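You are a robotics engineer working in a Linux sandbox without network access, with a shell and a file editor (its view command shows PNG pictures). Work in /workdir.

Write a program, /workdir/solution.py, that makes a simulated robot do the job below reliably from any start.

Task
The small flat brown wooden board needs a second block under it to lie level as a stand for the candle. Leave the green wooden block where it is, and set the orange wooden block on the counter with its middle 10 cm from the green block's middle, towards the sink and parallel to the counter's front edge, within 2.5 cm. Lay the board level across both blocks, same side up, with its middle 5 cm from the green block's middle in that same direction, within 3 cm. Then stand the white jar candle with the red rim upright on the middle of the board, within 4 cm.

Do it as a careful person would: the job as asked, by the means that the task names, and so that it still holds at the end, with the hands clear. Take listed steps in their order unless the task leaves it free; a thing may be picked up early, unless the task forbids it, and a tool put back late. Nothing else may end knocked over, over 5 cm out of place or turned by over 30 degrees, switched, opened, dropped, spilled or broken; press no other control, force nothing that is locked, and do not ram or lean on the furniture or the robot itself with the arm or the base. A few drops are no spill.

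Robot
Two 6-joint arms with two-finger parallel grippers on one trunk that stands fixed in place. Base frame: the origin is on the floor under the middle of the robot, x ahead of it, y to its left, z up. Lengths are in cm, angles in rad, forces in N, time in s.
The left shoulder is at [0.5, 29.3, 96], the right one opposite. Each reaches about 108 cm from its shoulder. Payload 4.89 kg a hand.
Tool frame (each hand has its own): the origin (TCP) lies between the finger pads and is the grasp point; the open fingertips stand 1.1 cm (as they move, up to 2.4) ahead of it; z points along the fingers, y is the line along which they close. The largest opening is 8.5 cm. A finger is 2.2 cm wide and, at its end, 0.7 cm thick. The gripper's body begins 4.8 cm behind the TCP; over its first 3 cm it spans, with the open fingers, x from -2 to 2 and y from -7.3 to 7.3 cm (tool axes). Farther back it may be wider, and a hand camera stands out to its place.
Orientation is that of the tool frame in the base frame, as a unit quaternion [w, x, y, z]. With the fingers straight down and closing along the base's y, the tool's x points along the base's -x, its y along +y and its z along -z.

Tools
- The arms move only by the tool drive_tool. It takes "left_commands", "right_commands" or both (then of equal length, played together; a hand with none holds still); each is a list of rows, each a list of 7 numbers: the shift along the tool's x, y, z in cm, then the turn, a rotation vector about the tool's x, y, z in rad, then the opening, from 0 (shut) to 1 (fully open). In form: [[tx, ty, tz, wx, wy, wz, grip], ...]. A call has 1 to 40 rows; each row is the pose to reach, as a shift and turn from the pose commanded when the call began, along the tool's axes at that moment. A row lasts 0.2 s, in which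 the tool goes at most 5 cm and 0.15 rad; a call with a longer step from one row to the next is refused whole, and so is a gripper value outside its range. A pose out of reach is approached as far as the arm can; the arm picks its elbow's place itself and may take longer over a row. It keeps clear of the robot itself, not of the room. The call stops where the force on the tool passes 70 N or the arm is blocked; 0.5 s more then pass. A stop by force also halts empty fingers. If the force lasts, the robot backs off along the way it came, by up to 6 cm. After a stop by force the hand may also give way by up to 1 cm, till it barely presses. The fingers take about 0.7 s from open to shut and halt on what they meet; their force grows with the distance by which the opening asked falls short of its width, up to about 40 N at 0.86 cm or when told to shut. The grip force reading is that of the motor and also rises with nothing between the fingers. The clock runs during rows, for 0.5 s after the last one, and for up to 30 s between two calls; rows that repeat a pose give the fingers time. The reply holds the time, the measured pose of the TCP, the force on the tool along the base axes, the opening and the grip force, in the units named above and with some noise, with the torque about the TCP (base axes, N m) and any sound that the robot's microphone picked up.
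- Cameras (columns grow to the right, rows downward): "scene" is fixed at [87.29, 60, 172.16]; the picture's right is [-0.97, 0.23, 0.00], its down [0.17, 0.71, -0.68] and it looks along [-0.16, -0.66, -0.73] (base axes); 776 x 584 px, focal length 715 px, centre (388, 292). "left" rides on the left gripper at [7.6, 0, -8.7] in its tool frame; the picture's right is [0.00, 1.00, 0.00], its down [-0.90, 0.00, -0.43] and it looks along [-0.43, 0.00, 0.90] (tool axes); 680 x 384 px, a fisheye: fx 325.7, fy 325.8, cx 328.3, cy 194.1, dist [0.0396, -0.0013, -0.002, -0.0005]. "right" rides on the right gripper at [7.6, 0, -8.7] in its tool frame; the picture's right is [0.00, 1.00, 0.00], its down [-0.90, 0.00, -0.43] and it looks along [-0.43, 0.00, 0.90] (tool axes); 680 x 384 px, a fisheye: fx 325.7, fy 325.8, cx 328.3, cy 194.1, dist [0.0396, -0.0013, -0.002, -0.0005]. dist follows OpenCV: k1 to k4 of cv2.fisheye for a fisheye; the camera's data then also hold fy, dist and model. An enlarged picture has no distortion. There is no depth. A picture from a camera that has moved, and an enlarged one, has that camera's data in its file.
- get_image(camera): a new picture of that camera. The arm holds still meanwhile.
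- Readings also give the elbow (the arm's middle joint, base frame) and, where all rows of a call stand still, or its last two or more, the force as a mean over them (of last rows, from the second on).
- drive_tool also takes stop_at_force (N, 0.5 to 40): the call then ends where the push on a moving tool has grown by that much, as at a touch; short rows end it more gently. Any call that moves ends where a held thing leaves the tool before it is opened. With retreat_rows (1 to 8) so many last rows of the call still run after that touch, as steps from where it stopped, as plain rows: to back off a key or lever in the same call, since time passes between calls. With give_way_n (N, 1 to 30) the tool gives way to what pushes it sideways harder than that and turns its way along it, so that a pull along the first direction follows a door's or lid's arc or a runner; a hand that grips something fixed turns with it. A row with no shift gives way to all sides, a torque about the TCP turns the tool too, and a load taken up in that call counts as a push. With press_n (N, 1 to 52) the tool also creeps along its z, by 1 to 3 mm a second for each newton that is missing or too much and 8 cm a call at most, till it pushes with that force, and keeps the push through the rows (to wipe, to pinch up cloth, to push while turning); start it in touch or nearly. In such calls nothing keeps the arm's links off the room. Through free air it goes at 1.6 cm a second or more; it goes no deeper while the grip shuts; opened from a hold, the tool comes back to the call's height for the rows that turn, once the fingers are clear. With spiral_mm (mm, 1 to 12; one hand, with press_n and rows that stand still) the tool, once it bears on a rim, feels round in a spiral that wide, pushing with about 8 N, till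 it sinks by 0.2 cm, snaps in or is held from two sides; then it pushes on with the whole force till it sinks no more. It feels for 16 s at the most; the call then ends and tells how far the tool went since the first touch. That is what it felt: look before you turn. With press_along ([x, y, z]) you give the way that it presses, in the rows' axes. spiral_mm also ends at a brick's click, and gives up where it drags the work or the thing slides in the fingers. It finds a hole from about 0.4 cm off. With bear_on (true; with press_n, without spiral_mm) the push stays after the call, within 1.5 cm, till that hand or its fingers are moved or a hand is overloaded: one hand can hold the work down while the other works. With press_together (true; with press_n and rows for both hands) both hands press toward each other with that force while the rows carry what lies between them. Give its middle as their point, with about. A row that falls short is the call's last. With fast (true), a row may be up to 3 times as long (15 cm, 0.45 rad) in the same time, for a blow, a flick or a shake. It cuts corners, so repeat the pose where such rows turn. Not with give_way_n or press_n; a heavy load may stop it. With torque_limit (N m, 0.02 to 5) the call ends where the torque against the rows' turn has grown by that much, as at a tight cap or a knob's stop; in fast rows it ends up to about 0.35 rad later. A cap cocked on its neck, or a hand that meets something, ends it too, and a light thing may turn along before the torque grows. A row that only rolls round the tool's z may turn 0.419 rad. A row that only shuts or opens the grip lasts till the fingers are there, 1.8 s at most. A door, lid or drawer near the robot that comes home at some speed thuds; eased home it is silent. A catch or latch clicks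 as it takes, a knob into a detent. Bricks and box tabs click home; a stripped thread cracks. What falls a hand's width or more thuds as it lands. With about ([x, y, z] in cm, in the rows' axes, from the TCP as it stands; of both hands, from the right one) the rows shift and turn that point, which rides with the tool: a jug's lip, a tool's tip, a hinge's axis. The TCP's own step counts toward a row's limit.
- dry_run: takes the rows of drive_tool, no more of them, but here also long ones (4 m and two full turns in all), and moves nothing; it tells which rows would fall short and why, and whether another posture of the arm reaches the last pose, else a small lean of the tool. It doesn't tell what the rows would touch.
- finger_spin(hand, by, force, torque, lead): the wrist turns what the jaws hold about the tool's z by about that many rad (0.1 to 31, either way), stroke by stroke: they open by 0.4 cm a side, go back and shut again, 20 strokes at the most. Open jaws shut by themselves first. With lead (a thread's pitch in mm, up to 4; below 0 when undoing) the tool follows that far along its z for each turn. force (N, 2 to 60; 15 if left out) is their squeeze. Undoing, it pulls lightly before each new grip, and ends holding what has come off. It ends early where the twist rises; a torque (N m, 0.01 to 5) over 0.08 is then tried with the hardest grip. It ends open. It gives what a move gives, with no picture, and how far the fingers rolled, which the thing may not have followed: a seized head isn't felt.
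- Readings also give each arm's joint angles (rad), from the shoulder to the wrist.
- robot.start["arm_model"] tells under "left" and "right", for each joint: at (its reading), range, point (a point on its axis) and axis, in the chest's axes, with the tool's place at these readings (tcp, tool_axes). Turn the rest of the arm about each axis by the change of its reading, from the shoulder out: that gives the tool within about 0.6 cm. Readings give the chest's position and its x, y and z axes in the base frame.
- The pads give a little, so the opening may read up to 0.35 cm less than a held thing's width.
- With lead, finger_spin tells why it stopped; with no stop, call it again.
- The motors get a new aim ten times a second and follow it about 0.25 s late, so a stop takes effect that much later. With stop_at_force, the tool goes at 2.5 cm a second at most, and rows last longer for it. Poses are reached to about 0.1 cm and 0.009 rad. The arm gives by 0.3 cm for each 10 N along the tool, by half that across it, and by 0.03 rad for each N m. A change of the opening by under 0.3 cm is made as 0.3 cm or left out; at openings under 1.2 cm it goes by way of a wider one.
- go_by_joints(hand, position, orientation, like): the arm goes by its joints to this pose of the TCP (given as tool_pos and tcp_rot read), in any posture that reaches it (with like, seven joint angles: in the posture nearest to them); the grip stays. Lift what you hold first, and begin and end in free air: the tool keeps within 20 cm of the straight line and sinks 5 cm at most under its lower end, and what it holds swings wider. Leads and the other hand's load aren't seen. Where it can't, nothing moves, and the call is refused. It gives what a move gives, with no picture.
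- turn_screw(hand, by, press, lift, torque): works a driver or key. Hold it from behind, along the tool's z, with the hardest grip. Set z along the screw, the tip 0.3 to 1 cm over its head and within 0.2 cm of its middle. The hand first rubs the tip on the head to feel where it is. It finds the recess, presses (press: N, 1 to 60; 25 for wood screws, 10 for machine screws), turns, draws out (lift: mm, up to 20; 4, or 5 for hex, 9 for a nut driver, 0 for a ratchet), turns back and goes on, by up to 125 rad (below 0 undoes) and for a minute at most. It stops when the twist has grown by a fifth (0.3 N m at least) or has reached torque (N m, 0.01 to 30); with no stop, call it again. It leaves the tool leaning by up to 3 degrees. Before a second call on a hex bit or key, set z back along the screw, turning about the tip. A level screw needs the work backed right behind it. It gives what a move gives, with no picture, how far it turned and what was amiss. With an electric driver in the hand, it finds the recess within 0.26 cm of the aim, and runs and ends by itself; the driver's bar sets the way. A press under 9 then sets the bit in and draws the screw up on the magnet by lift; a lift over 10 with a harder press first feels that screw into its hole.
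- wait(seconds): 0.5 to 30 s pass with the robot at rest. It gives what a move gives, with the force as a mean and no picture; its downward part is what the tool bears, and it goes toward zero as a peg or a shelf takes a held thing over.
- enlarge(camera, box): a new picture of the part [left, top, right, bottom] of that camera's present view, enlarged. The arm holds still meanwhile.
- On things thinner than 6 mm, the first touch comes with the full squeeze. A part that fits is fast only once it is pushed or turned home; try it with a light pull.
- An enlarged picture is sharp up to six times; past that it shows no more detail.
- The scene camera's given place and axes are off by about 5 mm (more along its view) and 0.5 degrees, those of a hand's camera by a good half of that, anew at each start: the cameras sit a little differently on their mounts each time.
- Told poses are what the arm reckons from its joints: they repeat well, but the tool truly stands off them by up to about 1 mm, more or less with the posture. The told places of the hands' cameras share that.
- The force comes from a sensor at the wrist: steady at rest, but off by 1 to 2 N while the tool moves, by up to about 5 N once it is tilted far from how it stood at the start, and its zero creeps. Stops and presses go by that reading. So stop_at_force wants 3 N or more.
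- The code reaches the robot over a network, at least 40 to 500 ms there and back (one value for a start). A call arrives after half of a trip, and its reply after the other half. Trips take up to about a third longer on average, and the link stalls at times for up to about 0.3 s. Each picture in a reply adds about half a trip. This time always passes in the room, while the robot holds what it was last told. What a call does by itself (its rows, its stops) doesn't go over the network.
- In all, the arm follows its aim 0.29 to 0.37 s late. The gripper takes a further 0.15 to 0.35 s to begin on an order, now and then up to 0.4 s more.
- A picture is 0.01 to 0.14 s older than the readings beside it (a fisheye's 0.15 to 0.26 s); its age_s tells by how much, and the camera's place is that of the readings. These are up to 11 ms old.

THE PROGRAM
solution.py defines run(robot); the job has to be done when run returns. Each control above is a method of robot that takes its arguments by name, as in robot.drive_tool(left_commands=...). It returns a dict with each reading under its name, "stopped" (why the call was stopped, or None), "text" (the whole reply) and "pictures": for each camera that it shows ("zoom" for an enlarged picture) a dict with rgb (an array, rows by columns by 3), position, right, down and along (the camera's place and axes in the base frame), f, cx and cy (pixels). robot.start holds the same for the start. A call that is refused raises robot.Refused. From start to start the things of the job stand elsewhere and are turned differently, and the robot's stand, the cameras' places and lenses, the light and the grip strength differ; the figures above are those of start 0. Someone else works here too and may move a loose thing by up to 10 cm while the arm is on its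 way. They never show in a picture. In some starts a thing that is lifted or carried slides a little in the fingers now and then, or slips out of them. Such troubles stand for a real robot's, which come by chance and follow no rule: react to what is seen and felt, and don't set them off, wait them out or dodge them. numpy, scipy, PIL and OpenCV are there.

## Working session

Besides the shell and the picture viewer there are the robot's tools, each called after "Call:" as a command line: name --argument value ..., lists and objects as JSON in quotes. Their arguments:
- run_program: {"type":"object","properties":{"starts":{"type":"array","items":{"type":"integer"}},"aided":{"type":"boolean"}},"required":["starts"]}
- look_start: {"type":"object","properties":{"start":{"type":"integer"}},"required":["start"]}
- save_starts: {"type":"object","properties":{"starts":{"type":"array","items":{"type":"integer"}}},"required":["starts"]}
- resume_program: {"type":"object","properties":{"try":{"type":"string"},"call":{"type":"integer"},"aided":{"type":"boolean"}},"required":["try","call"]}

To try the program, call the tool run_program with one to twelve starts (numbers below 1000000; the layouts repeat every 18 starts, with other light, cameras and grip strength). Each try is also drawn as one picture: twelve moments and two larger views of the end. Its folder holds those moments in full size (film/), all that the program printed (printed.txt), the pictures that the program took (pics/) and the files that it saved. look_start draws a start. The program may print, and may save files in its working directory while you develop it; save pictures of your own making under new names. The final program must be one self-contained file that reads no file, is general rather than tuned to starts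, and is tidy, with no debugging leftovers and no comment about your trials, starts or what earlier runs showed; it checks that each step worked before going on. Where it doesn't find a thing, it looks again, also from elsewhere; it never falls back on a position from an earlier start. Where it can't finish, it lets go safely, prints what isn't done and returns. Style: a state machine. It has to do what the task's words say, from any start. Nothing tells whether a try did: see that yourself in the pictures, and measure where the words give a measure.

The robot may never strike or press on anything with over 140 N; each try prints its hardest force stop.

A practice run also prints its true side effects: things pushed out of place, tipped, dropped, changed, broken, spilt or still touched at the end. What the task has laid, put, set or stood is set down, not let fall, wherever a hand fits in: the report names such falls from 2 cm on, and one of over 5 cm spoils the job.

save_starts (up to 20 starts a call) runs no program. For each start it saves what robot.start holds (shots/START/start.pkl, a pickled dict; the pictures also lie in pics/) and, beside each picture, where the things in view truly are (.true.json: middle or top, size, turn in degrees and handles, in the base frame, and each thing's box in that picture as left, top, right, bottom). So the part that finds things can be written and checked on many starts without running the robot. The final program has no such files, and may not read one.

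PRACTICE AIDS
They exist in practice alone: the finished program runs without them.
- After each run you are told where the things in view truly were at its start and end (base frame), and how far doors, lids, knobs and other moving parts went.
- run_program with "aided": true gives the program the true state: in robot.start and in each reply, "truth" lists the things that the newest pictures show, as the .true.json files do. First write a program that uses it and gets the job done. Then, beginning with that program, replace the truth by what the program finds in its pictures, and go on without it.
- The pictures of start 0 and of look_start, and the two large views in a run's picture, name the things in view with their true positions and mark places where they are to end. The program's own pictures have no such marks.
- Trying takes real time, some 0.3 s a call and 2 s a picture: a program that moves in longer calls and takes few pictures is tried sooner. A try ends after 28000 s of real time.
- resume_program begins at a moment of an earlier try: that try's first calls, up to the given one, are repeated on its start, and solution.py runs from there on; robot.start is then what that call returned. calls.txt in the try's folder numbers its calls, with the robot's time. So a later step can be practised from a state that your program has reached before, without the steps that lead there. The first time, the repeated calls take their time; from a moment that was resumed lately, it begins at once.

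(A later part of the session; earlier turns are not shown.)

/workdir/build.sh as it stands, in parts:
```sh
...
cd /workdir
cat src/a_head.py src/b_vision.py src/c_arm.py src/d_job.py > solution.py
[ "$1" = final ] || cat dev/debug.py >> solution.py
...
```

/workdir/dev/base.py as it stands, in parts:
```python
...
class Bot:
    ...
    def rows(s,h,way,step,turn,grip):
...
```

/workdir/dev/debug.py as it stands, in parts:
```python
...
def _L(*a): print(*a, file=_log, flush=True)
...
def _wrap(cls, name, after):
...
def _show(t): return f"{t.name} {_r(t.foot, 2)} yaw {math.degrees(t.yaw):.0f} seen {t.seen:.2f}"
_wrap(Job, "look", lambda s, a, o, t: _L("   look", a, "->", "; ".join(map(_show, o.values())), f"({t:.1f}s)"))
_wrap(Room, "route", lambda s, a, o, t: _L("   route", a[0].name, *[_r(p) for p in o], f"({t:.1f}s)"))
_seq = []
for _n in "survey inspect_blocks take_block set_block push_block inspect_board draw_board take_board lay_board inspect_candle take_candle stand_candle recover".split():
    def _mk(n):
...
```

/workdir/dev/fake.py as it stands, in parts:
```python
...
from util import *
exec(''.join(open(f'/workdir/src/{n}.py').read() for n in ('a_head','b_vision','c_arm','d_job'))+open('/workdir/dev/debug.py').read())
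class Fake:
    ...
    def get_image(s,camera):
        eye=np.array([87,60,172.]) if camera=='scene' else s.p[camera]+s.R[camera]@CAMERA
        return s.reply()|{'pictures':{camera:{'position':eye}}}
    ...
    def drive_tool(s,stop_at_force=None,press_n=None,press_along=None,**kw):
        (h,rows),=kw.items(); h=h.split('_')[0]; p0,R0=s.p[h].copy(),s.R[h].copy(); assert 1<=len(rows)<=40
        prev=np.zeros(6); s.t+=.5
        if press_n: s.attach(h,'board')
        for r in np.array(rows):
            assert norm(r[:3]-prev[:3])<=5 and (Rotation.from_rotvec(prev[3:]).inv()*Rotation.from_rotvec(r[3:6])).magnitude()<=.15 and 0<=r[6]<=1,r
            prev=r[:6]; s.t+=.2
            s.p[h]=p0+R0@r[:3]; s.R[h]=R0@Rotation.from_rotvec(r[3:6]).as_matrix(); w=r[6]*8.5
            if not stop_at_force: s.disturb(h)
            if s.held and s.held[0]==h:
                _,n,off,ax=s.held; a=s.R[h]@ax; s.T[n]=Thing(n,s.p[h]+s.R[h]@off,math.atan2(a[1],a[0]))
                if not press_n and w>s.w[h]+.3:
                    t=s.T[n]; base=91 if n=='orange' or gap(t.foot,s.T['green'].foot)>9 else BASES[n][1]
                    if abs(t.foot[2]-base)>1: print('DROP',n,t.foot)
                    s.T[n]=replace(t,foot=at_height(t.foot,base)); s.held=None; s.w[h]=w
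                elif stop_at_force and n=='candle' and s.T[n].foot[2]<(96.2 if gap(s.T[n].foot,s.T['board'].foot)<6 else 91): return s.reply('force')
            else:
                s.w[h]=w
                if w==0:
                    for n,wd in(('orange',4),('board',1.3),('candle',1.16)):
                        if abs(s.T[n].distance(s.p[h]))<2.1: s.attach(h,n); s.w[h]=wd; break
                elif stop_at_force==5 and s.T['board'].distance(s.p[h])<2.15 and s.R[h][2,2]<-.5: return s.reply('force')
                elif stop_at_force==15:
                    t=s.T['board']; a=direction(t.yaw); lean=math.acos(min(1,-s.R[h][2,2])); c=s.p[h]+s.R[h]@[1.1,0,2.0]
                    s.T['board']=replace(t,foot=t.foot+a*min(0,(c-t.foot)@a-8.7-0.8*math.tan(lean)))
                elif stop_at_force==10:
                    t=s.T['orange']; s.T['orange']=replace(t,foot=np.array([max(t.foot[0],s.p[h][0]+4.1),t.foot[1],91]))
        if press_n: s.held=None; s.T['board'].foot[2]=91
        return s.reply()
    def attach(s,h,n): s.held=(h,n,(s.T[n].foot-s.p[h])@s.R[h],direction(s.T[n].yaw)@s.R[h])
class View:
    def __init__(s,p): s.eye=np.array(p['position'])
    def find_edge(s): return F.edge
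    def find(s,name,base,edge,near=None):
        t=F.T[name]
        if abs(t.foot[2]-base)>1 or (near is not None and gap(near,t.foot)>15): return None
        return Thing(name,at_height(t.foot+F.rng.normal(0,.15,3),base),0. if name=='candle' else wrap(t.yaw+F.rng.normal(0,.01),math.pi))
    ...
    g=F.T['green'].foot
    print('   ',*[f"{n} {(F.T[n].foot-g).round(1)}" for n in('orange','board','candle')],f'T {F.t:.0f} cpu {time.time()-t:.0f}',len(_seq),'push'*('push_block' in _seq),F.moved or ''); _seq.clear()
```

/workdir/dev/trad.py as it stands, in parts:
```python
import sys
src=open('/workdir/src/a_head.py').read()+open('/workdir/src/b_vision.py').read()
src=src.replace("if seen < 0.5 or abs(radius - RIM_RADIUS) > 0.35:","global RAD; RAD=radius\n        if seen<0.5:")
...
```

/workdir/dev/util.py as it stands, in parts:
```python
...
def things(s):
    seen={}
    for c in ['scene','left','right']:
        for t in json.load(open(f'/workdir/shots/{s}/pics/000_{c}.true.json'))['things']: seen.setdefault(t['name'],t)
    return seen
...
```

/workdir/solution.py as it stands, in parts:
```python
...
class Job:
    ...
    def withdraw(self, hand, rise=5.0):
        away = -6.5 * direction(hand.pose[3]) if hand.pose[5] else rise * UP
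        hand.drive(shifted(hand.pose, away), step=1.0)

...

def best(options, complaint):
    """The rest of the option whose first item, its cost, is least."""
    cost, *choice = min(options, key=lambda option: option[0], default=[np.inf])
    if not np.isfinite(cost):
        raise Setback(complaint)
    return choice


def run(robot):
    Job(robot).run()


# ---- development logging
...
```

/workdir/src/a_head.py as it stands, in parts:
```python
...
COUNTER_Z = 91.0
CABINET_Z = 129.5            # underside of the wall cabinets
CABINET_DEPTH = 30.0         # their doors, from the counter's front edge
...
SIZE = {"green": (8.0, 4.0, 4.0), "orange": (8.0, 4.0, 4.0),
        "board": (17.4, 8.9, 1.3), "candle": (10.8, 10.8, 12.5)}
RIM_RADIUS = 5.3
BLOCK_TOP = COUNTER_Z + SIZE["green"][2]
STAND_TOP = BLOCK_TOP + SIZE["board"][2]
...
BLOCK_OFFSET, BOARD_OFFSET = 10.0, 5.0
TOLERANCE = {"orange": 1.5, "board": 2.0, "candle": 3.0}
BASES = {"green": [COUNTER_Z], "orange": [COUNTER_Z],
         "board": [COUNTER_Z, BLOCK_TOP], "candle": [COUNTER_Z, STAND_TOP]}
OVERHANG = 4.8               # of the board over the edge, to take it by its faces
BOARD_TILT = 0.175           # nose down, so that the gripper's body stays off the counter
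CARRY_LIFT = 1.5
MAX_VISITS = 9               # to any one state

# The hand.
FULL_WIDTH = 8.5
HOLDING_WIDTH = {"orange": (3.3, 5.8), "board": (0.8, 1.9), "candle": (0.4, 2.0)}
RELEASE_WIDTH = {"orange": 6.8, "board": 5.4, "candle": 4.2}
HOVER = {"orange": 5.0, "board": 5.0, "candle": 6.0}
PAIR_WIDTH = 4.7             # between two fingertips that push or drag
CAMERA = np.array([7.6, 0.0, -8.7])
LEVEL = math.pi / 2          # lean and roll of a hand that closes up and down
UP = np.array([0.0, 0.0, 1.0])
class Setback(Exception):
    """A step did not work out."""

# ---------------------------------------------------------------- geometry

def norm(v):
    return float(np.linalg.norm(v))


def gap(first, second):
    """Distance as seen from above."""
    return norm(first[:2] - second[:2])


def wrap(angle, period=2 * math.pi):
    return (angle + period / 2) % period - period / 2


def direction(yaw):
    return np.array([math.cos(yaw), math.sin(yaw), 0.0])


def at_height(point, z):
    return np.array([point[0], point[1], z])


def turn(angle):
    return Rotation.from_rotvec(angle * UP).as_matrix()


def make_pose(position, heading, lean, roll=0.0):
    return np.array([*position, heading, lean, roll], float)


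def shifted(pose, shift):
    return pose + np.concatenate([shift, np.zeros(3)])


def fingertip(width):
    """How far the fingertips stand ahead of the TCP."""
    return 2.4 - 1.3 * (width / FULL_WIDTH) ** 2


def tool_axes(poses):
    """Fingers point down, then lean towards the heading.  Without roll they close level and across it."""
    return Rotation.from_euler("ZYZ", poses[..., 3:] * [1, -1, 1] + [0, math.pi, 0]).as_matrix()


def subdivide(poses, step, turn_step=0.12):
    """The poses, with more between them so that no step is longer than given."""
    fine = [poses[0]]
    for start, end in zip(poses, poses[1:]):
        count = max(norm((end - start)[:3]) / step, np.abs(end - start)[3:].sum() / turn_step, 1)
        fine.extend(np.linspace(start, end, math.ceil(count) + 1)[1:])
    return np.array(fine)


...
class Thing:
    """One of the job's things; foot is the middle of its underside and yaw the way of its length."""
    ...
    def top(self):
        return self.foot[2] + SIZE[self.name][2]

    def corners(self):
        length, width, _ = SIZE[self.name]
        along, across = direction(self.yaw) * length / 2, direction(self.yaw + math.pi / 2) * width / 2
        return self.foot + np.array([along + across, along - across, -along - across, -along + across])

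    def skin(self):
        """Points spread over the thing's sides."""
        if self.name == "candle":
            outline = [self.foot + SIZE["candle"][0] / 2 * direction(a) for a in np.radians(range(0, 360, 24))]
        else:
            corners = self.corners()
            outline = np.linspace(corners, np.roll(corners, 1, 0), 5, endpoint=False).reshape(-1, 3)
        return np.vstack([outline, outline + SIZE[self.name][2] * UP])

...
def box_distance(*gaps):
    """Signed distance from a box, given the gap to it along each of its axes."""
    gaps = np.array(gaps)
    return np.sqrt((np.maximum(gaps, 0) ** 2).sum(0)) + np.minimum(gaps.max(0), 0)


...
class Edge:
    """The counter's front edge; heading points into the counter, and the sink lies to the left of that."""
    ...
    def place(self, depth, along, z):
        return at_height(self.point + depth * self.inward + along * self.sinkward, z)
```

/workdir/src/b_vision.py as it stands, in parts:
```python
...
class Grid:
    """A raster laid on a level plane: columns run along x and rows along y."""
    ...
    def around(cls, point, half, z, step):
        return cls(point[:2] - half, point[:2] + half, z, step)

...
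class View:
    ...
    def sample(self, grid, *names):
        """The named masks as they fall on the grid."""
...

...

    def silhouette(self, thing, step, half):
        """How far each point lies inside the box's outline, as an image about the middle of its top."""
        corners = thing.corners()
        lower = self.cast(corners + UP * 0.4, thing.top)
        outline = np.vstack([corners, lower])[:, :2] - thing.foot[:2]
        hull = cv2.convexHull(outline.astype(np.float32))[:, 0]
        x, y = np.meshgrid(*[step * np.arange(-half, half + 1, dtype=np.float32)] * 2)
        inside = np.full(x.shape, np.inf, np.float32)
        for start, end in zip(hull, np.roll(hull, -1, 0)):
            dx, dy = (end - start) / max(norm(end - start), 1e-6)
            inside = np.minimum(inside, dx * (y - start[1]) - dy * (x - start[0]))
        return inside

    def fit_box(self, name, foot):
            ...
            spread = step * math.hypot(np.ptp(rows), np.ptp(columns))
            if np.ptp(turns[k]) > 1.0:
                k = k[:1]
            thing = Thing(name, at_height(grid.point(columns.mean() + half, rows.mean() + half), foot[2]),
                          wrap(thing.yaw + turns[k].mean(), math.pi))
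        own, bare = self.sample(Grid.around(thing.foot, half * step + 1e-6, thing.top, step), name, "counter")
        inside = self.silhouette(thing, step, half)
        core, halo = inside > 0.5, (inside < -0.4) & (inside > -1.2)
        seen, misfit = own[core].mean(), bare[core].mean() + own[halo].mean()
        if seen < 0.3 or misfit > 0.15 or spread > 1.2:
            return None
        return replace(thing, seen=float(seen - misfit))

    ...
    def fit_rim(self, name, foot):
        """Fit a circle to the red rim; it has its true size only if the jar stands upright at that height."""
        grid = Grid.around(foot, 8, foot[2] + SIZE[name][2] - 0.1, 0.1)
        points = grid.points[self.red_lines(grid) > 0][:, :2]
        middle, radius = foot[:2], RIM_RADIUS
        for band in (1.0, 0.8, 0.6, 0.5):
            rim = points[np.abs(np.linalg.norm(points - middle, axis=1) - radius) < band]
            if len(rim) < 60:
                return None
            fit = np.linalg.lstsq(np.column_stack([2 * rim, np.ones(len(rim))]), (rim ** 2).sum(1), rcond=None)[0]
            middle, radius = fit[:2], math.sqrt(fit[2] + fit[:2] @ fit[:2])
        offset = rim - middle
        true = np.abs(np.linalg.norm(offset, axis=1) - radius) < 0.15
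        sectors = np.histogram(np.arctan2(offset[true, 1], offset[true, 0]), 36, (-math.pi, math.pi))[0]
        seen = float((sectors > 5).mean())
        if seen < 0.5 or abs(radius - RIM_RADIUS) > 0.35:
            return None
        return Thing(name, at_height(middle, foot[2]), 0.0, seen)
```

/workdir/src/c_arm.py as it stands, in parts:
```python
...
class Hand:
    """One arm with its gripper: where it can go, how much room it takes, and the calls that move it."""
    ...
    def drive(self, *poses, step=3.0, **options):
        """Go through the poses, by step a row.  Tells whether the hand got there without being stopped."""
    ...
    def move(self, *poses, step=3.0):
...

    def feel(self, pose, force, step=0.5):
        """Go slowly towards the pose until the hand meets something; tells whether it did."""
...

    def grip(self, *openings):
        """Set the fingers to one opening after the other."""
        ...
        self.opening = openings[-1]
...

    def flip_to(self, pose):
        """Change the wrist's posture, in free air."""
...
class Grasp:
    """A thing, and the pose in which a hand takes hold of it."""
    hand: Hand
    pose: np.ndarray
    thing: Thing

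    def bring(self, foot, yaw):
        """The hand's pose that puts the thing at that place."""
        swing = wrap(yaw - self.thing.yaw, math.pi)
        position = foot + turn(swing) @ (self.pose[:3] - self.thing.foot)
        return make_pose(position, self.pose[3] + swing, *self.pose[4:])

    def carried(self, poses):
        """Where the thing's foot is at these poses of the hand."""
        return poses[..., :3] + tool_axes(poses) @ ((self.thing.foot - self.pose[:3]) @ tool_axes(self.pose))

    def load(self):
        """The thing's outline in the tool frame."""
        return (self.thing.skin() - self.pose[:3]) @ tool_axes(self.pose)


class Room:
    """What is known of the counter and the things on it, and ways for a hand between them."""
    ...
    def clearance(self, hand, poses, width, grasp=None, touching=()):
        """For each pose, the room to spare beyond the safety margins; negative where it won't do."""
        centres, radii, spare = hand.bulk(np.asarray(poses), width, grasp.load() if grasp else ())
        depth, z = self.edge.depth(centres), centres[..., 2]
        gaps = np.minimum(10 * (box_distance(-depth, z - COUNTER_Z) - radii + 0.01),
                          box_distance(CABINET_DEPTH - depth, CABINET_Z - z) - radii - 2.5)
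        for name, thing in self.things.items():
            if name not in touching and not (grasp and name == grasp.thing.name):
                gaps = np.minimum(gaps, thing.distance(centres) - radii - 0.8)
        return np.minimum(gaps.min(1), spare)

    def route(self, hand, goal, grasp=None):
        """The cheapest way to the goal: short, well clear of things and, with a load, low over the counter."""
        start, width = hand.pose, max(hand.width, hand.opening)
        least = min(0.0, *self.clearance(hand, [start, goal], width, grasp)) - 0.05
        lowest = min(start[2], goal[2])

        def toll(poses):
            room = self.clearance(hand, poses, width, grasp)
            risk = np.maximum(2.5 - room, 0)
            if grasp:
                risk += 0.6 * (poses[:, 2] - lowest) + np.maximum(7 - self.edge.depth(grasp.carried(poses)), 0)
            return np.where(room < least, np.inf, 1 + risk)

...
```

```bash
cd /workdir && mkdir -p old && cp -r src old/src_v1 && python3 - <<'P'
import re
def sub(path, old, new, count=1):
    s=open(path).read(); assert old in s, (path, old); open(path,'w').write(s.replace(old,new,count))
a='src/a_head.py'
sub(a,'''CARRY_LIFT = 1.5
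MAX_VISITS = 9               # to any one state
''','''CARRY_LIFT = 1.5             # loads travel low, so that one that slips has no way to fall
MAX_VISITS = 9               # to any one state
MAX_REPEATS = 3              # of any one setback
''')
sub(a,'''HOLDING_WIDTH = {"orange": (3.3, 5.8), "board": (0.8, 1.9), "candle": (0.4, 2.0)}''','''HOLDING_WIDTH = {"orange": (3.3, 5.8), "board": (0.8, 1.9), "candle": (0.2, 2.0)}''')
sub(a,'''HOVER = {"orange": 5.0, "board": 5.0, "candle": 6.0}''','''STANDOFF = {"orange": 5.5, "board": 6.5, "candle": 7.5}''')
sub(a,'''def subdivide(''','''def at_level(pose, z):
    return make_pose(at_height(pose, z), *pose[3:])


def backed_off(pose, distance):
    """The pose drawn back along the fingers; a rolled hand keeps its height."""
    return shifted(pose, -distance * (direction(pose[3]) if pose[5] else tool_axes(pose)[:, 2]))


def subdivide(''')
sub(a,'''    def skin(self):''','''    def slant(self, eye):
        """The tangent of the angle from the vertical under which an eye sees the thing's top."""
        return gap(self.foot, eye) / max(eye[2] - self.top, 1e-3)

    def skin(self):''')
b='src/b_vision.py'
sub(b,'''bare[core].mean() + own[halo].mean()''','''bare[core].mean() + own[halo].mean() / 2''')
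sub(b,'''    def silhouette(''','''    def bears_out(self, thing, edge):
        """Whether the thing is still in its place, as far as this view can tell; part of it is enough."""
        slack = 0.6 + 0.4 * thing.slant(self.eye)
        if thing.name == "candle":
            seen = self.find(thing.name, thing.foot[2], edge, thing.foot)
            return seen is not None and gap(seen.foot, thing.foot) < slack
        step, half = 0.2, 70
        own, bare = self.sample(Grid.around(thing.foot, half * step + 1e-6, thing.top, step), thing.name, "counter")
        core = self.silhouette(thing, step, half) > min(slack, 1.7)
        return own[core].mean() > 0.1 and bare[core].sum() < 0.04 * own[core].sum()

    def silhouette(''')
sub(b,'''        return Thing(name, at_height(middle, foot[2]), 0.0, seen)''','''        middle = self.eye[:2] + (middle - self.eye[:2]) * RIM_RADIUS / radius if self.close(foot) else middle
        return Thing(name, at_height(middle, foot[2]), 0.0, seen)''' if False else '''        return Thing(name, at_height(middle, foot[2]), 0.0, seen)''')
c='src/c_arm.py'
sub(c,'''    """A thing, and the pose in which a hand takes hold of it."""
    hand: Hand
    pose: np.ndarray
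    thing: Thing

    def bring(self, foot, yaw):
        """The hand's pose that puts the thing at that place."""
        swing = wrap(yaw - self.thing.yaw, math.pi)
        position = foot + turn(swing) @ (self.pose[:3] - self.thing.foot)
        return make_pose(position, self.pose[3] + swing, *self.pose[4:])
''','''    """A thing, the pose in which a hand takes hold of it, and where it is to go."""
    hand: Hand
    pose: np.ndarray
    thing: Thing
    goal: Thing = None

    def delivery(self):
        """The hand's pose that puts the thing at its goal."""
        swing = wrap(self.goal.yaw - self.thing.yaw, math.pi)
        position = self.goal.foot + turn(swing) @ (self.pose[:3] - self.thing.foot)
        return make_pose(position, self.pose[3] + swing, *self.pose[4:])

    def resting(self, base):
        """The thing as it stands under the hand now."""
        pose = self.hand.pose
        return Thing(self.thing.name, at_height(self.carried(pose), base), self.thing.yaw + pose[3] - self.pose[3])
''')
sub(c,'''        gaps = np.minimum(10 * (box_distance(-depth, z - COUNTER_Z) - radii + 0.01),
                          box_distance(CABINET_DEPTH - depth, CABINET_Z - z) - radii - 2.5)
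''','''        bulky = radii > 1.15      # all but the fingertips and the load, which may come right down to the counter
        gaps = np.minimum(8 * (box_distance(-depth - bulky, z - COUNTER_Z) - radii - 0.4 * bulky + 0.01),
                          box_distance(CABINET_DEPTH - depth, CABINET_Z - z) - radii - 2.0)
''')
sub(c,'''    def route(self''','''    def exposure(self, feet):
        """How far a load is out of the open middle of the counter: by the edge, or among what stands at the back."""
        depth = self.edge.depth(feet)
        return np.maximum(7 - depth, 0) + 0.5 * np.maximum(depth - 26, 0)

    def staging(self, grasp, high, z):
        """A pose at level z beside the stand, from which the load can rise and pass over to the high pose."""
        hand, options = grasp.hand, []
        for angle, distance in itertools.product(np.radians(range(0, 360, 20)), range(8, 24, 2)):
            above = shifted(high, distance * direction(angle))
            low = at_level(above, z)
            room = self.clearance(hand, subdivide([low, above, high], 2), hand.width, grasp)
            if room.min() > 0:
                options.append((distance + 0.2 * gap(hand.pose, low) + 4 * max(1.0 - room[0], 0)
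                                + 2 * self.exposure(grasp.carried(low)), low))
        return best(options, f"no way to bring the {grasp.thing.name} over the stand")[0]

    def route(self''')
sub(c,'''np.maximum(7 - self.edge.depth(grasp.carried(poses)), 0)''','''self.exposure(grasp.carried(poses))''')
sub(a,'''

# ---------------------------------------------------------------- geometry
''','''

def best(options, complaint):
    """The rest of the option whose first item, its cost, is least."""
    cost, *choice = min(options, key=lambda option: option[0], default=[np.inf])
    if not np.isfinite(cost):
        raise Setback(complaint)
    return choice


# ---------------------------------------------------------------- geometry
''')
P
cat > src/d_job.py <<'P'


# ----------------------------------------------------------------- the job

class Job:
    """The state machine.  Each state is a method that returns the next state, or None at the end."""

    def __init__(self, robot):
        self.robot = robot
        self.left, self.right = self.hands = Hand(robot, "left"), Hand(robot, "right")
        self.room = Room()
        self.things = self.room.things
        self.grasp = None        # what a hand holds now
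        self.doubted = None      # the thing that the latest last look did not bear out
        self.done = []

    def run(self):
        state, visits, setbacks = self.survey, Counter(), Counter()
        while state and visits[state.__name__] < MAX_VISITS:
            visits[state.__name__] += 1
            try:
                state = state()
            except (Setback, self.robot.Refused) as trouble:
                print(f"{state.__name__}: {trouble}")
                setbacks[str(trouble)] += 1
                state = self.recover if setbacks[str(trouble)] <= MAX_REPEATS else None
        self.finish()

    # Looking.

    def view(self, camera):
        return View(self.robot.get_image(camera=camera)["pictures"][camera])

    def look(self, view, *wanted):
        """The wanted things that the view shows.  Also notes others that have clearly been moved."""
        found = {}
        for name in SIZE:
            known = self.things.get(name)
            if name not in wanted and (not known or self.grasp and name == self.grasp.thing.name):
                continue
            bases = [known.foot[2]] if known else []
            if name in wanted and known and known.slant(view.eye) < 1:
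                bases = BASES[name]
            sightings = [view.find(name, base, self.room.edge, known.foot) for base in bases]
            if name in wanted and not any(sightings):
                sightings = [view.find(name, COUNTER_Z, self.room.edge)]
            thing = max(filter(None, sightings), key=lambda sighting: sighting.seen, default=None)
            if thing and name in wanted and thing.seen > 0.6:
                found[name] = self.things[name] = thing
            elif thing and known and thing.seen > 0.85 and thing.slant(view.eye) < 2 \
                    and gap(thing.foot, known.foot) > 2 + thing.slant(view.eye):
                self.things[name] = thing
        return found

    def overview(self, hand, along=22, swing=0.0):
        """A view of the counter from high over its edge."""
        edge = self.room.edge
        self.travel(hand, make_pose(edge.place(0, along * hand.side, 122), edge.heading + swing * hand.side, 0.3))
        return self.view(hand.name)

    def look_around(self, *wanted):
        """Search the whole counter, from more places for as long as something is missing."""
        found = self.look(self.view("scene"), *wanted)
        for along, swing in ((22, 0.0), (40, -0.5), (8, 0.4)):
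            for hand in self.hands:
                found |= self.look(self.overview(hand, along, swing), *wanted)
            if len(found) == len(wanted):
                return
        raise Setback("not found: " + ", ".join(name for name in wanted if name not in found))

    def viewpoint(self, thing, tried):
        """The hand and pose for a close, steep and open view of the thing, away from those tried."""
        target = at_height(thing.foot, thing.top)
        heading, lean, distance = np.array(list(itertools.product(
            np.radians(range(-210, 211, 30)), (-0.9, -0.7, -0.5, -0.3, 0.0, 0.25, 0.5), (17, 24, 32)))).T
        poses = np.column_stack([np.zeros((len(lean), 3)), heading, lean, 0 * lean])
        axes = tool_axes(poses)
        sights = axes @ [-math.sin(0.3), 0, math.cos(0.3)]
        eyes = target - distance[:, None] * sights
        poses[:, :3] = eyes - axes @ CAMERA
        costs = 4 * np.abs(lean + 0.3) + np.abs(distance - 24) / 5
        lines = np.linspace(eyes[:, None], thing.corners() + (thing.top - thing.foot[2]) * UP, 12)
        for other in self.things.values():
            if other.top > thing.top:
                costs += 2 * (other.distance(lines) < 0).any(0).sum(1)
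        for pose in tried:
            costs += 5 * (np.linalg.norm((poses - pose) * [1, 1, 1, 10, 10, 0], axis=1) < 14)
        options = []
        for hand in self.hands:
            room = self.room.clearance(hand, poses, FULL_WIDTH)
            total = (costs + 0.6 * np.abs(poses[:, 3] - hand.pose[3]) + 0.02 * gap(hand.pose, target)
                     + 0.3 * np.maximum(3 - room, 0) + np.where(room < 0, np.inf, 0))
            options.append((total.min(), hand, poses[total.argmin()]))
        return best(options, f"no view of the {thing.name}")

    def locate(self, name):
        """Measure the thing from close by; if it isn't there, look from elsewhere and then everywhere."""
        tried = []
        for attempt in range(5):
            if attempt == 2:
                self.look_around(name)
            aim = self.things[name]
            hand, pose = self.viewpoint(aim, tried)
            self.travel(hand, pose)
            if hand.opening < FULL_WIDTH:
                hand.grip(FULL_WIDTH)
            if not self.look(self.view(hand.name), name):
                tried.append(pose)
            elif gap(self.things[name].foot, aim.foot) < 4:
                return self.things[name]
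        raise Setback(f"the {name} can't be made out")

    def has_moved(self, hand, thing):
        """A last look before touching the thing.  Measuring it in the same place again overrules this look."""
        confirmed = self.doubted and self.doubted.name == thing.name and gap(self.doubted.foot, thing.foot) < 1
        moved = not self.view(hand.name).bears_out(thing, self.room.edge) and not confirmed
        self.doubted = thing if moved else None
        return moved

    # Moving.

    def travel(self, hand, goal):
        """Bring the hand to a pose in free air, with the other one out of its way."""
        if goal is not hand.home:
            self.park(self.right if hand is self.left else self.left)
        if hand.pose[5] != goal[5]:
            edge = self.room.edge
            stations = [make_pose(edge.place(-17.5, 15, 114), edge.heading, 0.5),
                        make_pose(edge.place(-11.5, 19, 110), edge.heading, LEVEL, LEVEL)]
            before, after = stations if goal[5] else stations[::-1]
            self.travel(hand, before)
            hand.flip_to(after)
        if self.grasp and self.grasp.hand is hand:
            self.carry(*self.room.route(hand, goal, self.grasp))
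        else:
            hand.move(*self.room.route(hand, goal), step=3.5)

    def park(self, hand):
        if norm(hand.pose - hand.home) > 1.5:
            self.travel(hand, hand.home)

    def is_holding(self):
        narrowest, widest = HOLDING_WIDTH[self.grasp.thing.name]
        return narrowest < self.grasp.hand.width < widest

    def check_hold(self):
        if not self.is_holding():
            raise Setback(f"the {self.grasp.thing.name} is not in the fingers")

    def close(self, grasp):
        grasp.hand.grip(0.0)
        self.grasp = replace(grasp, pose=grasp.hand.pose)
        self.check_hold()

    def carry(self, *poses, step=2.0):
        arrived = self.grasp.hand.drive(*poses, step=step)
        self.check_hold()
        if not arrived or norm(self.grasp.hand.position - poses[-1][:3]) > 1.5:
            raise Setback(f"the {self.grasp.thing.name} was held up on its way")

    def lift(self):
        """Raise the load a little, having seen that nothing has been put in its way."""
        self.look(self.view("scene"))
        self.carry(shifted(self.grasp.hand.pose, CARRY_LIFT * UP), step=0.75)

    def lower(self, z, force=5):
        """Lower the load until it bears on something, at most to this level; tells whether it did."""
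        touched = self.grasp.hand.feel(at_level(self.grasp.hand.pose, z), force, step=0.3)
        self.check_hold()
        return touched

    def release(self, base):
        """Open gently, note where the thing should now be, and withdraw."""
        grasp, self.grasp = self.grasp, None
        hand, name = grasp.hand, grasp.thing.name
        self.things[name] = grasp.resting(base)
        hand.grip(*np.linspace(hand.width + 0.8, max(RELEASE_WIDTH[name], hand.width + 1), 5).clip(0, FULL_WIDTH))
        hand.drive(backed_off(hand.pose, STANDOFF[name]), step=1.0)

    def slide(self, thing, strokes):
        """Slide a thing over the counter with two fingertips; tells whether it was there to be slid.

        Each stroke on offer is a hand, its heading, and the shift of the thing.
        """
        name, options = thing.name, []
        finger = np.array([(x, 0, z) for x in (-1.1, 1.1) for z in np.linspace(-3, fingertip(PAIR_WIDTH), 30)])
        for (hand, heading, shift), lean in itertools.product(strokes, (0.0, 0.2, 0.35, 0.5, 0.65, 0.8)):
            way = direction(heading) * np.sign(shift @ direction(heading))
            outline = finger @ tool_axes(make_pose(UP, heading, lean)).T
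            z = COUNTER_Z + 0.3 * SIZE[name][2] - outline[:, 2].min()
            behind = (outline[outline[:, 2] + z < thing.top] @ way).max() + ((thing.corners() - thing.foot) @ way).max()
            grasp = Grasp(hand, make_pose(at_height(thing.foot - behind * way, z), heading, lean), thing)
            start, end = shifted(grasp.pose, -1.5 * way), shifted(grasp.pose, shift)
            free = [backed_off(start, STANDOFF[name]), start, backed_off(end, STANDOFF[name])]
            room = min(self.room.clearance(hand, free, PAIR_WIDTH, touching=[name]).min(),
                       self.room.clearance(hand, subdivide([grasp.pose, end], 1.5), PAIR_WIDTH, grasp).min())
            if room > -0.5:
                skew = math.acos(min(1, shift @ way / norm(shift)))
                options.append((lean + 4 * max(-room, 0) + 3 * skew + 0.01 * gap(hand.pose, start), grasp, start, end))
        grasp, start, end = best(options, f"no way to slide the {name}")
        hand = grasp.hand
        hand.grip(PAIR_WIDTH)
        self.travel(hand, backed_off(start, STANDOFF[name]))
        if self.has_moved(hand, thing):
            return
        if hand.feel(start, 5) and hand.pose[2] > start[2] + 0.4:
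            raise Setback(f"the fingers met something behind the {name}")
        blocked = hand.feel(end, 12)
        self.things[name] = grasp.resting(COUNTER_Z)
        clear = hand.pose + (start - grasp.pose) / 2
        hand.drive(clear, backed_off(clear, STANDOFF[name]), step=1.0)
        if blocked:
            raise Setback(f"the {name} would not slide")

    # Where things belong.

    def block_goal(self):
        return self.things["green"].foot + BLOCK_OFFSET * self.room.edge.sinkward

    def board_goal(self):
        """Beside the green block as asked, and over the line that joins the blocks."""
        edge, green = self.room.edge, self.things["green"].foot
        middle = (green + self.things["orange"].foot) / 2
        return edge.place(edge.depth(middle), edge.along(green) + BOARD_OFFSET, BLOCK_TOP)

    def candle_goal(self):
        """On the board's middle, but over the blocks, where the board can't tip."""
        edge = self.room.edge
        return edge.place(edge.depth(self.board_goal()), edge.along(self.things["board"].foot), STAND_TOP)

    def inward_yaw(self, board):
        """The way of the board's length that points into the counter."""
        return self.room.edge.heading + wrap(board.yaw - self.room.edge.heading, math.pi)

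    def overhang(self, board):
        """How far the board's near end stands out over what it lies on."""
        edge = self.room.edge
        front = 0.0
        if board.foot[2] > COUNTER_Z:
            front = min(edge.depth(self.things[name].corners()).min() for name in ("green", "orange"))
        return front - edge.depth(board.foot) + SIZE["board"][0] / 2

    # Choosing grasps.

    def room_at_both_ends(self, grasp, width, rise):
        """The least clearance as the hand takes the thing and as it sets it down from rise above its goal."""
        name, there = grasp.thing.name, grasp.delivery()
        poses = [backed_off(pose, distance) for pose in (grasp.pose, there) for distance in (0.7, STANDOFF[name])]
        return self.room.clearance(grasp.hand, [*poses, shifted(there, rise * UP)], width, touching=[name]).min()

    def plan_block(self, block):
        """A grasp that also serves to set the block down: at its goal or, out of reach, as near as can be."""
        edge, options = self.room.edge, []
        for hand, half_turns, (skew, aside), lean in itertools.product(
                self.hands, (-1, 0, 1), ((0, 0), (-0.5, 0), (0.5, 0), (0, -2.2), (0, 2.2)),
                (0, -0.2, 0.2, -0.4, 0.4, -0.55, 0.55)):
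            yaw = block.yaw + half_turns * math.pi + skew
            pose = make_pose(block.foot + aside * direction(yaw) + (2.5 + 0.5 * abs(lean)) * UP, yaw, lean)
            for shortfall in (0, 4, 7, 10, 13, 16, 20):
                goal = Thing("orange", self.block_goal() - shortfall * edge.inward, edge.heading + math.pi / 2)
                grasp = Grasp(hand, pose, replace(block, yaw=yaw), goal)
                room = self.room_at_both_ends(grasp, 7.2, CARRY_LIFT)
                if room > 0:
                    options.append((shortfall + 3 * abs(lean) + 8 * abs(skew) + 1.5 * abs(aside) + max(2 - room, 0)
                                    + 0.3 * abs(yaw - hand.pose[3]) + 0.01 * gap(hand.pose, pose), grasp))
                    break
        return best(options, "no way to take the orange block")[0]

    def plan_candle(self, candle):
        """A grasp on the jar's wall, deep, and as near upright as reach and the cabinets allow: that holds best."""
        options = []
        for hand, heading, lean, swing in itertools.product(
                self.hands, (-0.6, -0.3, 0, 0.3, 0.6, 0.9, 1.3), (0.15, 0.3, 0.45, 0.55, 0.65, 0.72, 0.8), (0, -0.4, 0.4)):
            bite = min(3.2, 4.8 * math.cos(lean) - 2 * math.sin(lean) - 0.4)
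            spot = at_height(candle.foot + turn(heading) @ [0.4, 5.05 - 0.3 * lean, 0], candle.top - bite)
            grasp = Grasp(hand, make_pose(spot, heading, lean), candle, Thing("candle", self.candle_goal(), swing))
            room = self.room_at_both_ends(grasp, RELEASE_WIDTH["candle"], CANDLE_RISES[-1])
            if room > 0:
                options.append((10 * lean ** 2 + 0.5 * abs(heading) + 0.5 * abs(swing) + 0.3 * max(3 - room, 0)
                                + 0.01 * gap(hand.pose, spot), grasp))
        return best(options, "no way to carry the candle")[0]

    # The states.

    def survey(self):
        """Find the counter's edge and the four things."""
        scene = self.view("scene")
        self.room.edge = scene.find_edge()
        for hand in self.hands:
            if not self.room.edge:
                hand.move(make_pose(hand.position, 0.0, 0.4))
                self.room.edge = self.view(hand.name).find_edge()
        if not self.room.edge:
            raise Setback("the counter's edge was not found")
        views = [self.overview(hand) for hand in self.hands]
        edges = list(filter(None, map(View.find_edge, views))) or [self.room.edge]
        self.room.edge = Edge(np.mean([edge.point for edge in edges], 0), np.mean([edge.heading for edge in edges]))
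        for view in (scene, *views):
            self.look(view, *SIZE)
        if len(self.things) < len(SIZE):
            self.look_around(*(name for name in SIZE if name not in self.things))
        return self.inspect_blocks

    def inspect_blocks(self):
        self.done = []
        self.locate("green")
        orange = self.locate("orange")
        askew = abs(wrap(orange.yaw - self.room.edge.heading - math.pi / 2, math.pi))
        if gap(orange.foot, self.block_goal()) > TOLERANCE["orange"] or askew > 0.25:
            return self.take_block
        self.done = ["orange"]
        return self.inspect_board

    def take_block(self):
        edge, block = self.room.edge, self.things["orange"]
        grasp = self.plan_block(block)
        shortfall, to_go = gap(grasp.goal.foot, self.block_goal()), self.block_goal() - block.foot
        if shortfall > 1 and abs(to_go @ edge.sinkward) < 1.3 and 0 < to_go @ edge.inward < shortfall + 2:
            return self.push_block
        hand, skewed = grasp.hand, abs(wrap(grasp.thing.yaw - block.yaw, math.pi)) > 0.1
        hand.grip(FULL_WIDTH if skewed else 7.2)
        self.travel(hand, backed_off(grasp.pose, STANDOFF["orange"]))
        if self.has_moved(hand, block):
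            return self.inspect_blocks
        if hand.feel(grasp.pose, 6) and hand.pose[2] > grasp.pose[2] + 0.7:
            raise Setback("the fingers met something above the orange block")
        self.close(grasp)
        held, axis = self.look(self.view(hand.name), "orange").get("orange", block), direction(hand.pose[3])
        middle = hand.position + axis * np.clip((held.foot - hand.position) @ axis, -4, 4)
        self.grasp.thing = Thing("orange", at_height(middle, COUNTER_Z), hand.pose[3])
        self.lift()
        return self.set_block

    def set_block(self):
        pose = self.grasp.delivery()
        self.travel(self.grasp.hand, shifted(pose, CARRY_LIFT * UP))
        self.lower(pose[2] - 0.5)
        self.release(COUNTER_Z)
        return self.inspect_blocks

    def push_block(self):
        """Slide the block the last of the way: fingertips reach farther than a grasp."""
        block = self.things["orange"]
        self.slide(block, [(hand, self.room.edge.heading, self.block_goal() - block.foot) for hand in self.hands])
        return self.inspect_blocks

    def inspect_board(self):
        self.done = ["orange"]
        was_laid = self.things["board"].foot[2] > COUNTER_Z
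        board = self.locate("board")
        if board.foot[2] > COUNTER_Z:
            if gap(board.foot, self.board_goal()) > TOLERANCE["board"]:
                return self.take_board
            self.done = ["orange", "board"]
            return self.inspect_candle
        if was_laid:
            return self.inspect_blocks
        return self.take_board if self.overhang(board) > OVERHANG - 1 else self.draw_board

    def draw_board(self):
        """Hook the fingertips behind the board and draw it out over the edge."""
        board, inward = self.things["board"], self.room.edge.inward
        yaw, to_go = self.inward_yaw(board), OVERHANG - self.overhang(board)
        ways = [direction(yaw + skew) for skew in (0, -0.15, 0.15, -0.28, 0.28)]
        self.slide(board, [(self.left, yaw, -to_go * way / (way @ inward)) for way in ways if way @ inward > 0.3])
        return self.inspect_board

    def take_board(self):
        """Take the board by its faces, where it stands out over the edge or over the blocks."""
        board, hand = self.things["board"], self.left
        yaw, bite = self.inward_yaw(board), min(self.overhang(board) - 0.9, 3.6)
        spot = board.foot + (bite - fingertip(0) - SIZE["board"][0] / 2) * direction(yaw) + SIZE["board"][2] / 2 * UP
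        flat = make_pose(spot, yaw, LEVEL, LEVEL)
        pose = flat if board.foot[2] == COUNTER_Z else flat + NOSE_DOWN
        ready = backed_off(pose, bite + 2.5)
        hand.grip(RELEASE_WIDTH["board"])
        self.travel(hand, shifted(ready, 12 * UP))
        if self.has_moved(hand, board):
            return self.inspect_board
        self.travel(hand, ready)
        if hand.feel(pose, 6):
            raise Setback("the fingers met something in front of the board")
        self.close(Grasp(hand, pose, board))
        self.grasp.pose = make_pose(at_height(hand.position, flat[2]), *flat[3:])
        self.lift()
        return self.lay_board

    def lay_board(self):
        grasp, hand, options = self.grasp, self.left, []
        for swing in (0, -0.1, 0.1, -0.2, 0.2, -0.35, 0.35, -0.5, 0.5):
            grasp.goal = Thing("board", self.board_goal(), self.room.edge.heading + swing)
            pose = grasp.delivery() + NOSE_DOWN
            room = self.room.clearance(hand, [pose, backed_off(pose, STANDOFF["board"])], RELEASE_WIDTH["board"],
                                       touching=["board", "green", "orange"]).min()
            if room > 0:
                options.append((4 * abs(swing) + max(1.5 - room, 0), pose))
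        pose, = best(options, "no room to lay the board")
        high = shifted(pose, BOARD_RISE * UP)
        if grasp.thing.foot[2] == COUNTER_Z:
            low = self.room.staging(grasp, high, pose[2])
            self.carry(make_pose(at_height(hand.pose, low[2]), hand.pose[3], *low[4:]), step=1.0)
            self.travel(hand, low)
        self.carry(at_level(hand.pose, high[2]), at_level(hand.pose, high[2]), high)
        self.lower(pose[2] - 0.1, force=4)
        self.release(BLOCK_TOP)
        return self.inspect_board

    def inspect_candle(self):
        self.done = ["orange", "board"]
        was_stood = self.things["candle"].foot[2] > COUNTER_Z
        candle = self.locate("candle")
        if candle.foot[2] == COUNTER_Z:
            return self.inspect_board if was_stood else self.take_candle
        if gap(candle.foot, self.things["board"].foot) > TOLERANCE["candle"]:
            return self.take_candle
        self.done = ["orange", "board", "candle"]
        return None

    def take_candle(self):
        candle = self.things["candle"]
        grasp = self.plan_candle(candle)
        hand = grasp.hand
        hand.grip(RELEASE_WIDTH["candle"])
        self.travel(hand, backed_off(grasp.pose, STANDOFF["candle"]))
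        if self.has_moved(hand, candle):
            return self.inspect_candle
        if hand.feel(grasp.pose, 5) and hand.pose[2] > grasp.pose[2] + 0.6:
            raise Setback("the fingers met something above the candle")
        self.close(grasp)
        return self.bring_candle if candle.foot[2] == COUNTER_Z else self.stand_candle

    def over_stand(self):
        """The pose that holds the candle over its goal, as high as there is room: it may slide in the fingers."""
        grasp = self.grasp
        poses = [shifted(grasp.delivery(), rise * UP) for rise in CANDLE_RISES]
        return poses[np.argmax(self.room.clearance(grasp.hand, poses, grasp.hand.width, grasp) > 0)]

    def bring_candle(self):
        """Carry the candle low to the stand's side and rest it there, which tells whether it has slid."""
        grasp, hand = self.grasp, self.grasp.hand
        self.lift()
        self.travel(hand, self.room.staging(grasp, self.over_stand(), hand.pose[2]))
        self.lower(grasp.pose[2] - 0.5)
        if hand.pose[2] > grasp.pose[2] + 0.6:
            self.release(COUNTER_Z)
            return self.inspect_candle
        self.grasp = replace(grasp, pose=hand.pose, thing=grasp.resting(COUNTER_Z))
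        return self.stand_candle

    def stand_candle(self):
        hand, high = self.grasp.hand, self.over_stand()
        width = hand.width
        self.carry(at_level(hand.pose, high[2]))
        if abs(hand.width - width) > 0.25:
            raise Setback("the candle is sliding out of the fingers")
        self.carry(high)
        if not self.lower(self.grasp.delivery()[2] - 0.9):
            raise Setback("the board did not take the candle's weight")
        self.release(STAND_TOP)
        return self.inspect_candle

    def recover(self):
        """Free the hands, find what was being handled, and go on from the last step that still holds."""
        if len(self.things) < len(SIZE):
            return self.survey
        name = self.grasp.thing.name if self.grasp else None
        self.free_hands()
        if name:
            self.locate(name)
        if self.things["candle"].foot[2] > COUNTER_Z:
            return self.inspect_candle
        return self.inspect_board if self.things["board"].foot[2] > COUNTER_Z else self.inspect_blocks

    def free_hands(self):
        """Put a held thing back where it came from, and draw the hands out of any contact."""
        grasp = self.grasp
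        if grasp and self.is_holding():
            try:
                if gap(grasp.hand.pose, grasp.pose) > 1:
                    self.travel(grasp.hand, shifted(grasp.pose, CARRY_LIFT * UP))
                self.lower(grasp.pose[2] - 0.5)
            except Setback as trouble:
                print(f"putting back: {trouble}")
        if grasp:
            self.release(grasp.thing.foot[2] if gap(grasp.hand.pose, grasp.pose) < 3 else COUNTER_Z)
        for hand in self.hands:
            if not grasp and self.room.clearance(hand, [hand.pose], hand.width)[0] < 1:
                hand.drive(backed_off(hand.pose, 6), step=1.0)

    def finish(self):
        """Clear the hands and say what is left undone."""
        try:
            if self.room.edge:
                self.free_hands()
                for hand in self.hands:
                    self.park(hand)
        except (Setback, self.robot.Refused) as trouble:
            print(f"finish: {trouble}")
        steps = {"orange": "set the orange block", "board": "lay the board", "candle": "stand the candle"}
        missing = [step for name, step in steps.items() if name not in self.done]
        print("Not done: " + ", ".join(missing) + "." if missing else "The job is done.")


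def run(robot):
    Job(robot).run()
P
python3 - <<'P'
def sub(path, old, new, count=1):
    s=open(path).read(); assert old in s, (path, old); open(path,'w').write(s.replace(old,new,count))
sub('/workdir/src/a_head.py','''BOARD_TILT = 0.175           # nose down, so that the gripper's body stays off the counter
''','''NOSE_DOWN = np.array([0, 0, 1.4, 0, -0.175, 0])     # of the held board: keeps the gripper's body off the counter
BOARD_RISE = 1.8             # over the blocks
CANDLE_RISES = (3.5, 2.8, 2.0)                      # over the board
''')
d='/workdir/dev/debug.py'
sub(d,'''_L("   look", a, "->"''','''_L("   look", a[1:], "->"''')
sub(d,'take_candle stand_candle','take_candle bring_candle stand_candle')
sub(d,'''_seq = []''','''_wrap(Job, "has_moved", lambda s, a, o, t: _L("   has_moved", a[1].name, o))
_seq = []''')
f='/workdir/dev/fake.py'
sub(f,'''    def find_edge(s)''','''    def bears_out(s,t,e): return gap(t.foot,F.T[t.name].foot)<1.2
    def find_edge(s)''')
s=open(f).read()
i=s.index("                elif stop_at_force==5 and s.T['board']"); j=s.index("        if press_n: s.held=None")
s=s[:i]+'''                elif stop_at_force==12:
                    n=min(('board','orange'),key=lambda n:s.T[n].distance(p0)); t=s.T[n]
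                    if r is not None and np.allclose(r,rows[-1]) and not getattr(s,'slid',0):
                        d=s.p[h]-p0; a=R0@[1,0,0]; a=at_height(a,0)/norm(a[:2]); a=a*np.sign(d@a); s.T[n]=replace(t,foot=at_height(t.foot+d-1.5*a,91)); s.slid=1
        s.slid=0
'''+s[j:]
s=s.replace("    def __init__(s,p): s.eye","    def __init__(s,p): s.eye").replace("elif stop_at_force and n=='candle' and s.T[n].foot[2]<(96.2 if gap(s.T[n].foot,s.T['board'].foot)<6 else 91)","elif stop_at_force and n=='candle' and s.T[n].foot[2]<(96.4 if gap(s.T[n].foot,s.T['board'].foot)<6 else 91.1)")
s=s.replace("'push'*('push_block' in _seq)","'push'*('push_block' in _seq),'lean',getattr(F,'lean',None)")
s=s.replace("    def attach(s,h,n): s.held","    def attach(s,h,n): s.lean=(h[0],round(math.acos(min(1,-s.R[h][2,2])),2)); s.held")
open(f,'w').write(s)
P
python3 dev/fake.py 0 17
```

```text
0 The job is done.
    orange [-0.1 10.2  0. ] board [-0.1  5.2  4. ] candle [0.  5.1 5.3] T 163 cpu 2 16  lean ('r', 0.3) 
1 The job is done.
    orange [-0.   9.9  0. ] board [-0.   4.7  4. ] candle [0.3 4.5 5.3] T 146 cpu 2 16  lean ('r', 0.15) 
2 The job is done.
    orange [ 0.1 10.1  0. ] board [-0.2  5.   4. ] candle [0.  5.1 5.3] T 191 cpu 3 19 push lean ('r', 0.65) 
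3 The job is done.
    orange [ 0.3 10.   0. ] board [-0.1  4.8  4. ] candle [0.1 4.8 5.3] T 172 cpu 1 18  lean ('r', 0.15) 
4 The job is done.
    orange [-0.1 10.1  0. ] board [-0.1  5.3  4. ] candle [0.2 5.2 5.3] T 171 cpu 1 18  lean ('r', 0.15) 
5 The job is done.
    orange [-0.2 10.2  0. ] board [-0.5  5.1  4. ] candle [-0.2  5.4  5.3] T 152 cpu 1 16  lean ('r', 0.15) 
6 The job is done.
    orange [ 0.4 10.2  0. ] board [-0.1  4.5  4. ] candle [0.2 4.6 5.3] T 174 cpu 2 18  lean ('l', 0.55) 
7 The job is done.
    orange [-0.1 10.2  0. ] board [-0.4  5.1  4. ] candle [-0.2  5.3  5.3] T 160 cpu 1 18  lean ('r', 0.15) 
8 The job is done.
    orange [-0.3 10.   0. ] board [-0.1  4.9  4. ] candle [0.1 4.9 5.3] T 166 cpu 2 19  lean ('l', 0.3) 
9 The job is done.
    orange [-0.1  9.8  0. ] board [-0.3  4.9  4. ] candle [0.1 5.  5.3] T 176 cpu 1 18  lean ('r', 0.3) 
10 The job is done.
    orange [ 0.4 10.1  0. ] board [0.3 5.1 4. ] candle [0.3 5.2 5.3] T 165 cpu 1 16  lean ('r', 0.3) 
11 The job is done.
    orange [-0.2  9.9  0. ] board [-0.1  4.7  4. ] candle [-0.1  4.7  5.3] T 147 cpu 1 16  lean ('r', 0.15) 
12 The job is done.
    orange [0.3 9.8 0. ] board [-0.1  5.2  4. ] candle [0.3 5.1 5.3] T 149 cpu 1 16  lean ('r', 0.15) 
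13 The job is done.
    orange [-0. 10.  0.] board [-0.3  4.7  4. ] candle [-0.1  4.2  5.3] T 178 cpu 1 18  lean ('r', 0.3) 
14 The job is done.
    orange [-0.   9.9  0. ] board [-0.3  5.   4. ] candle [-0.2  5.1  5.3] T 162 cpu 1 16  lean ('l', 0.45) 
15 The job is done.
    orange [ 0.4 10.1  0. ] board [-0.   5.5  4. ] candle [0.6 5.3 5.3] T 154 cpu 1 16  lean ('l', 0.3) 
16 The job is done.
    orange [ 0.2 10.2  0. ] board [-0.2  4.7  4. ] candle [-0.2  4.5  5.3] T 151 cpu 1 16  lean ('r', 0.15) 
17 The job is done.
    orange [-0.2  9.5  0. ] board [-0.3  4.8  4. ] candle [-0.1  5.2  5.3] T 158 cpu 1 16  lean ('r', 0.3) 
```

```bash
cd /workdir && cat build.sh && ./build.sh && wc -l solution.py
```

```text
#!/bin/sh
cd /workdir
cat src/a_head.py src/b_vision.py src/c_arm.py src/d_job.py > solution.py
[ "$1" = final ] || cat dev/debug.py >> solution.py
python -m py_compile solution.py && wc -l solution.py
1209 solution.py
1209 solution.py
```

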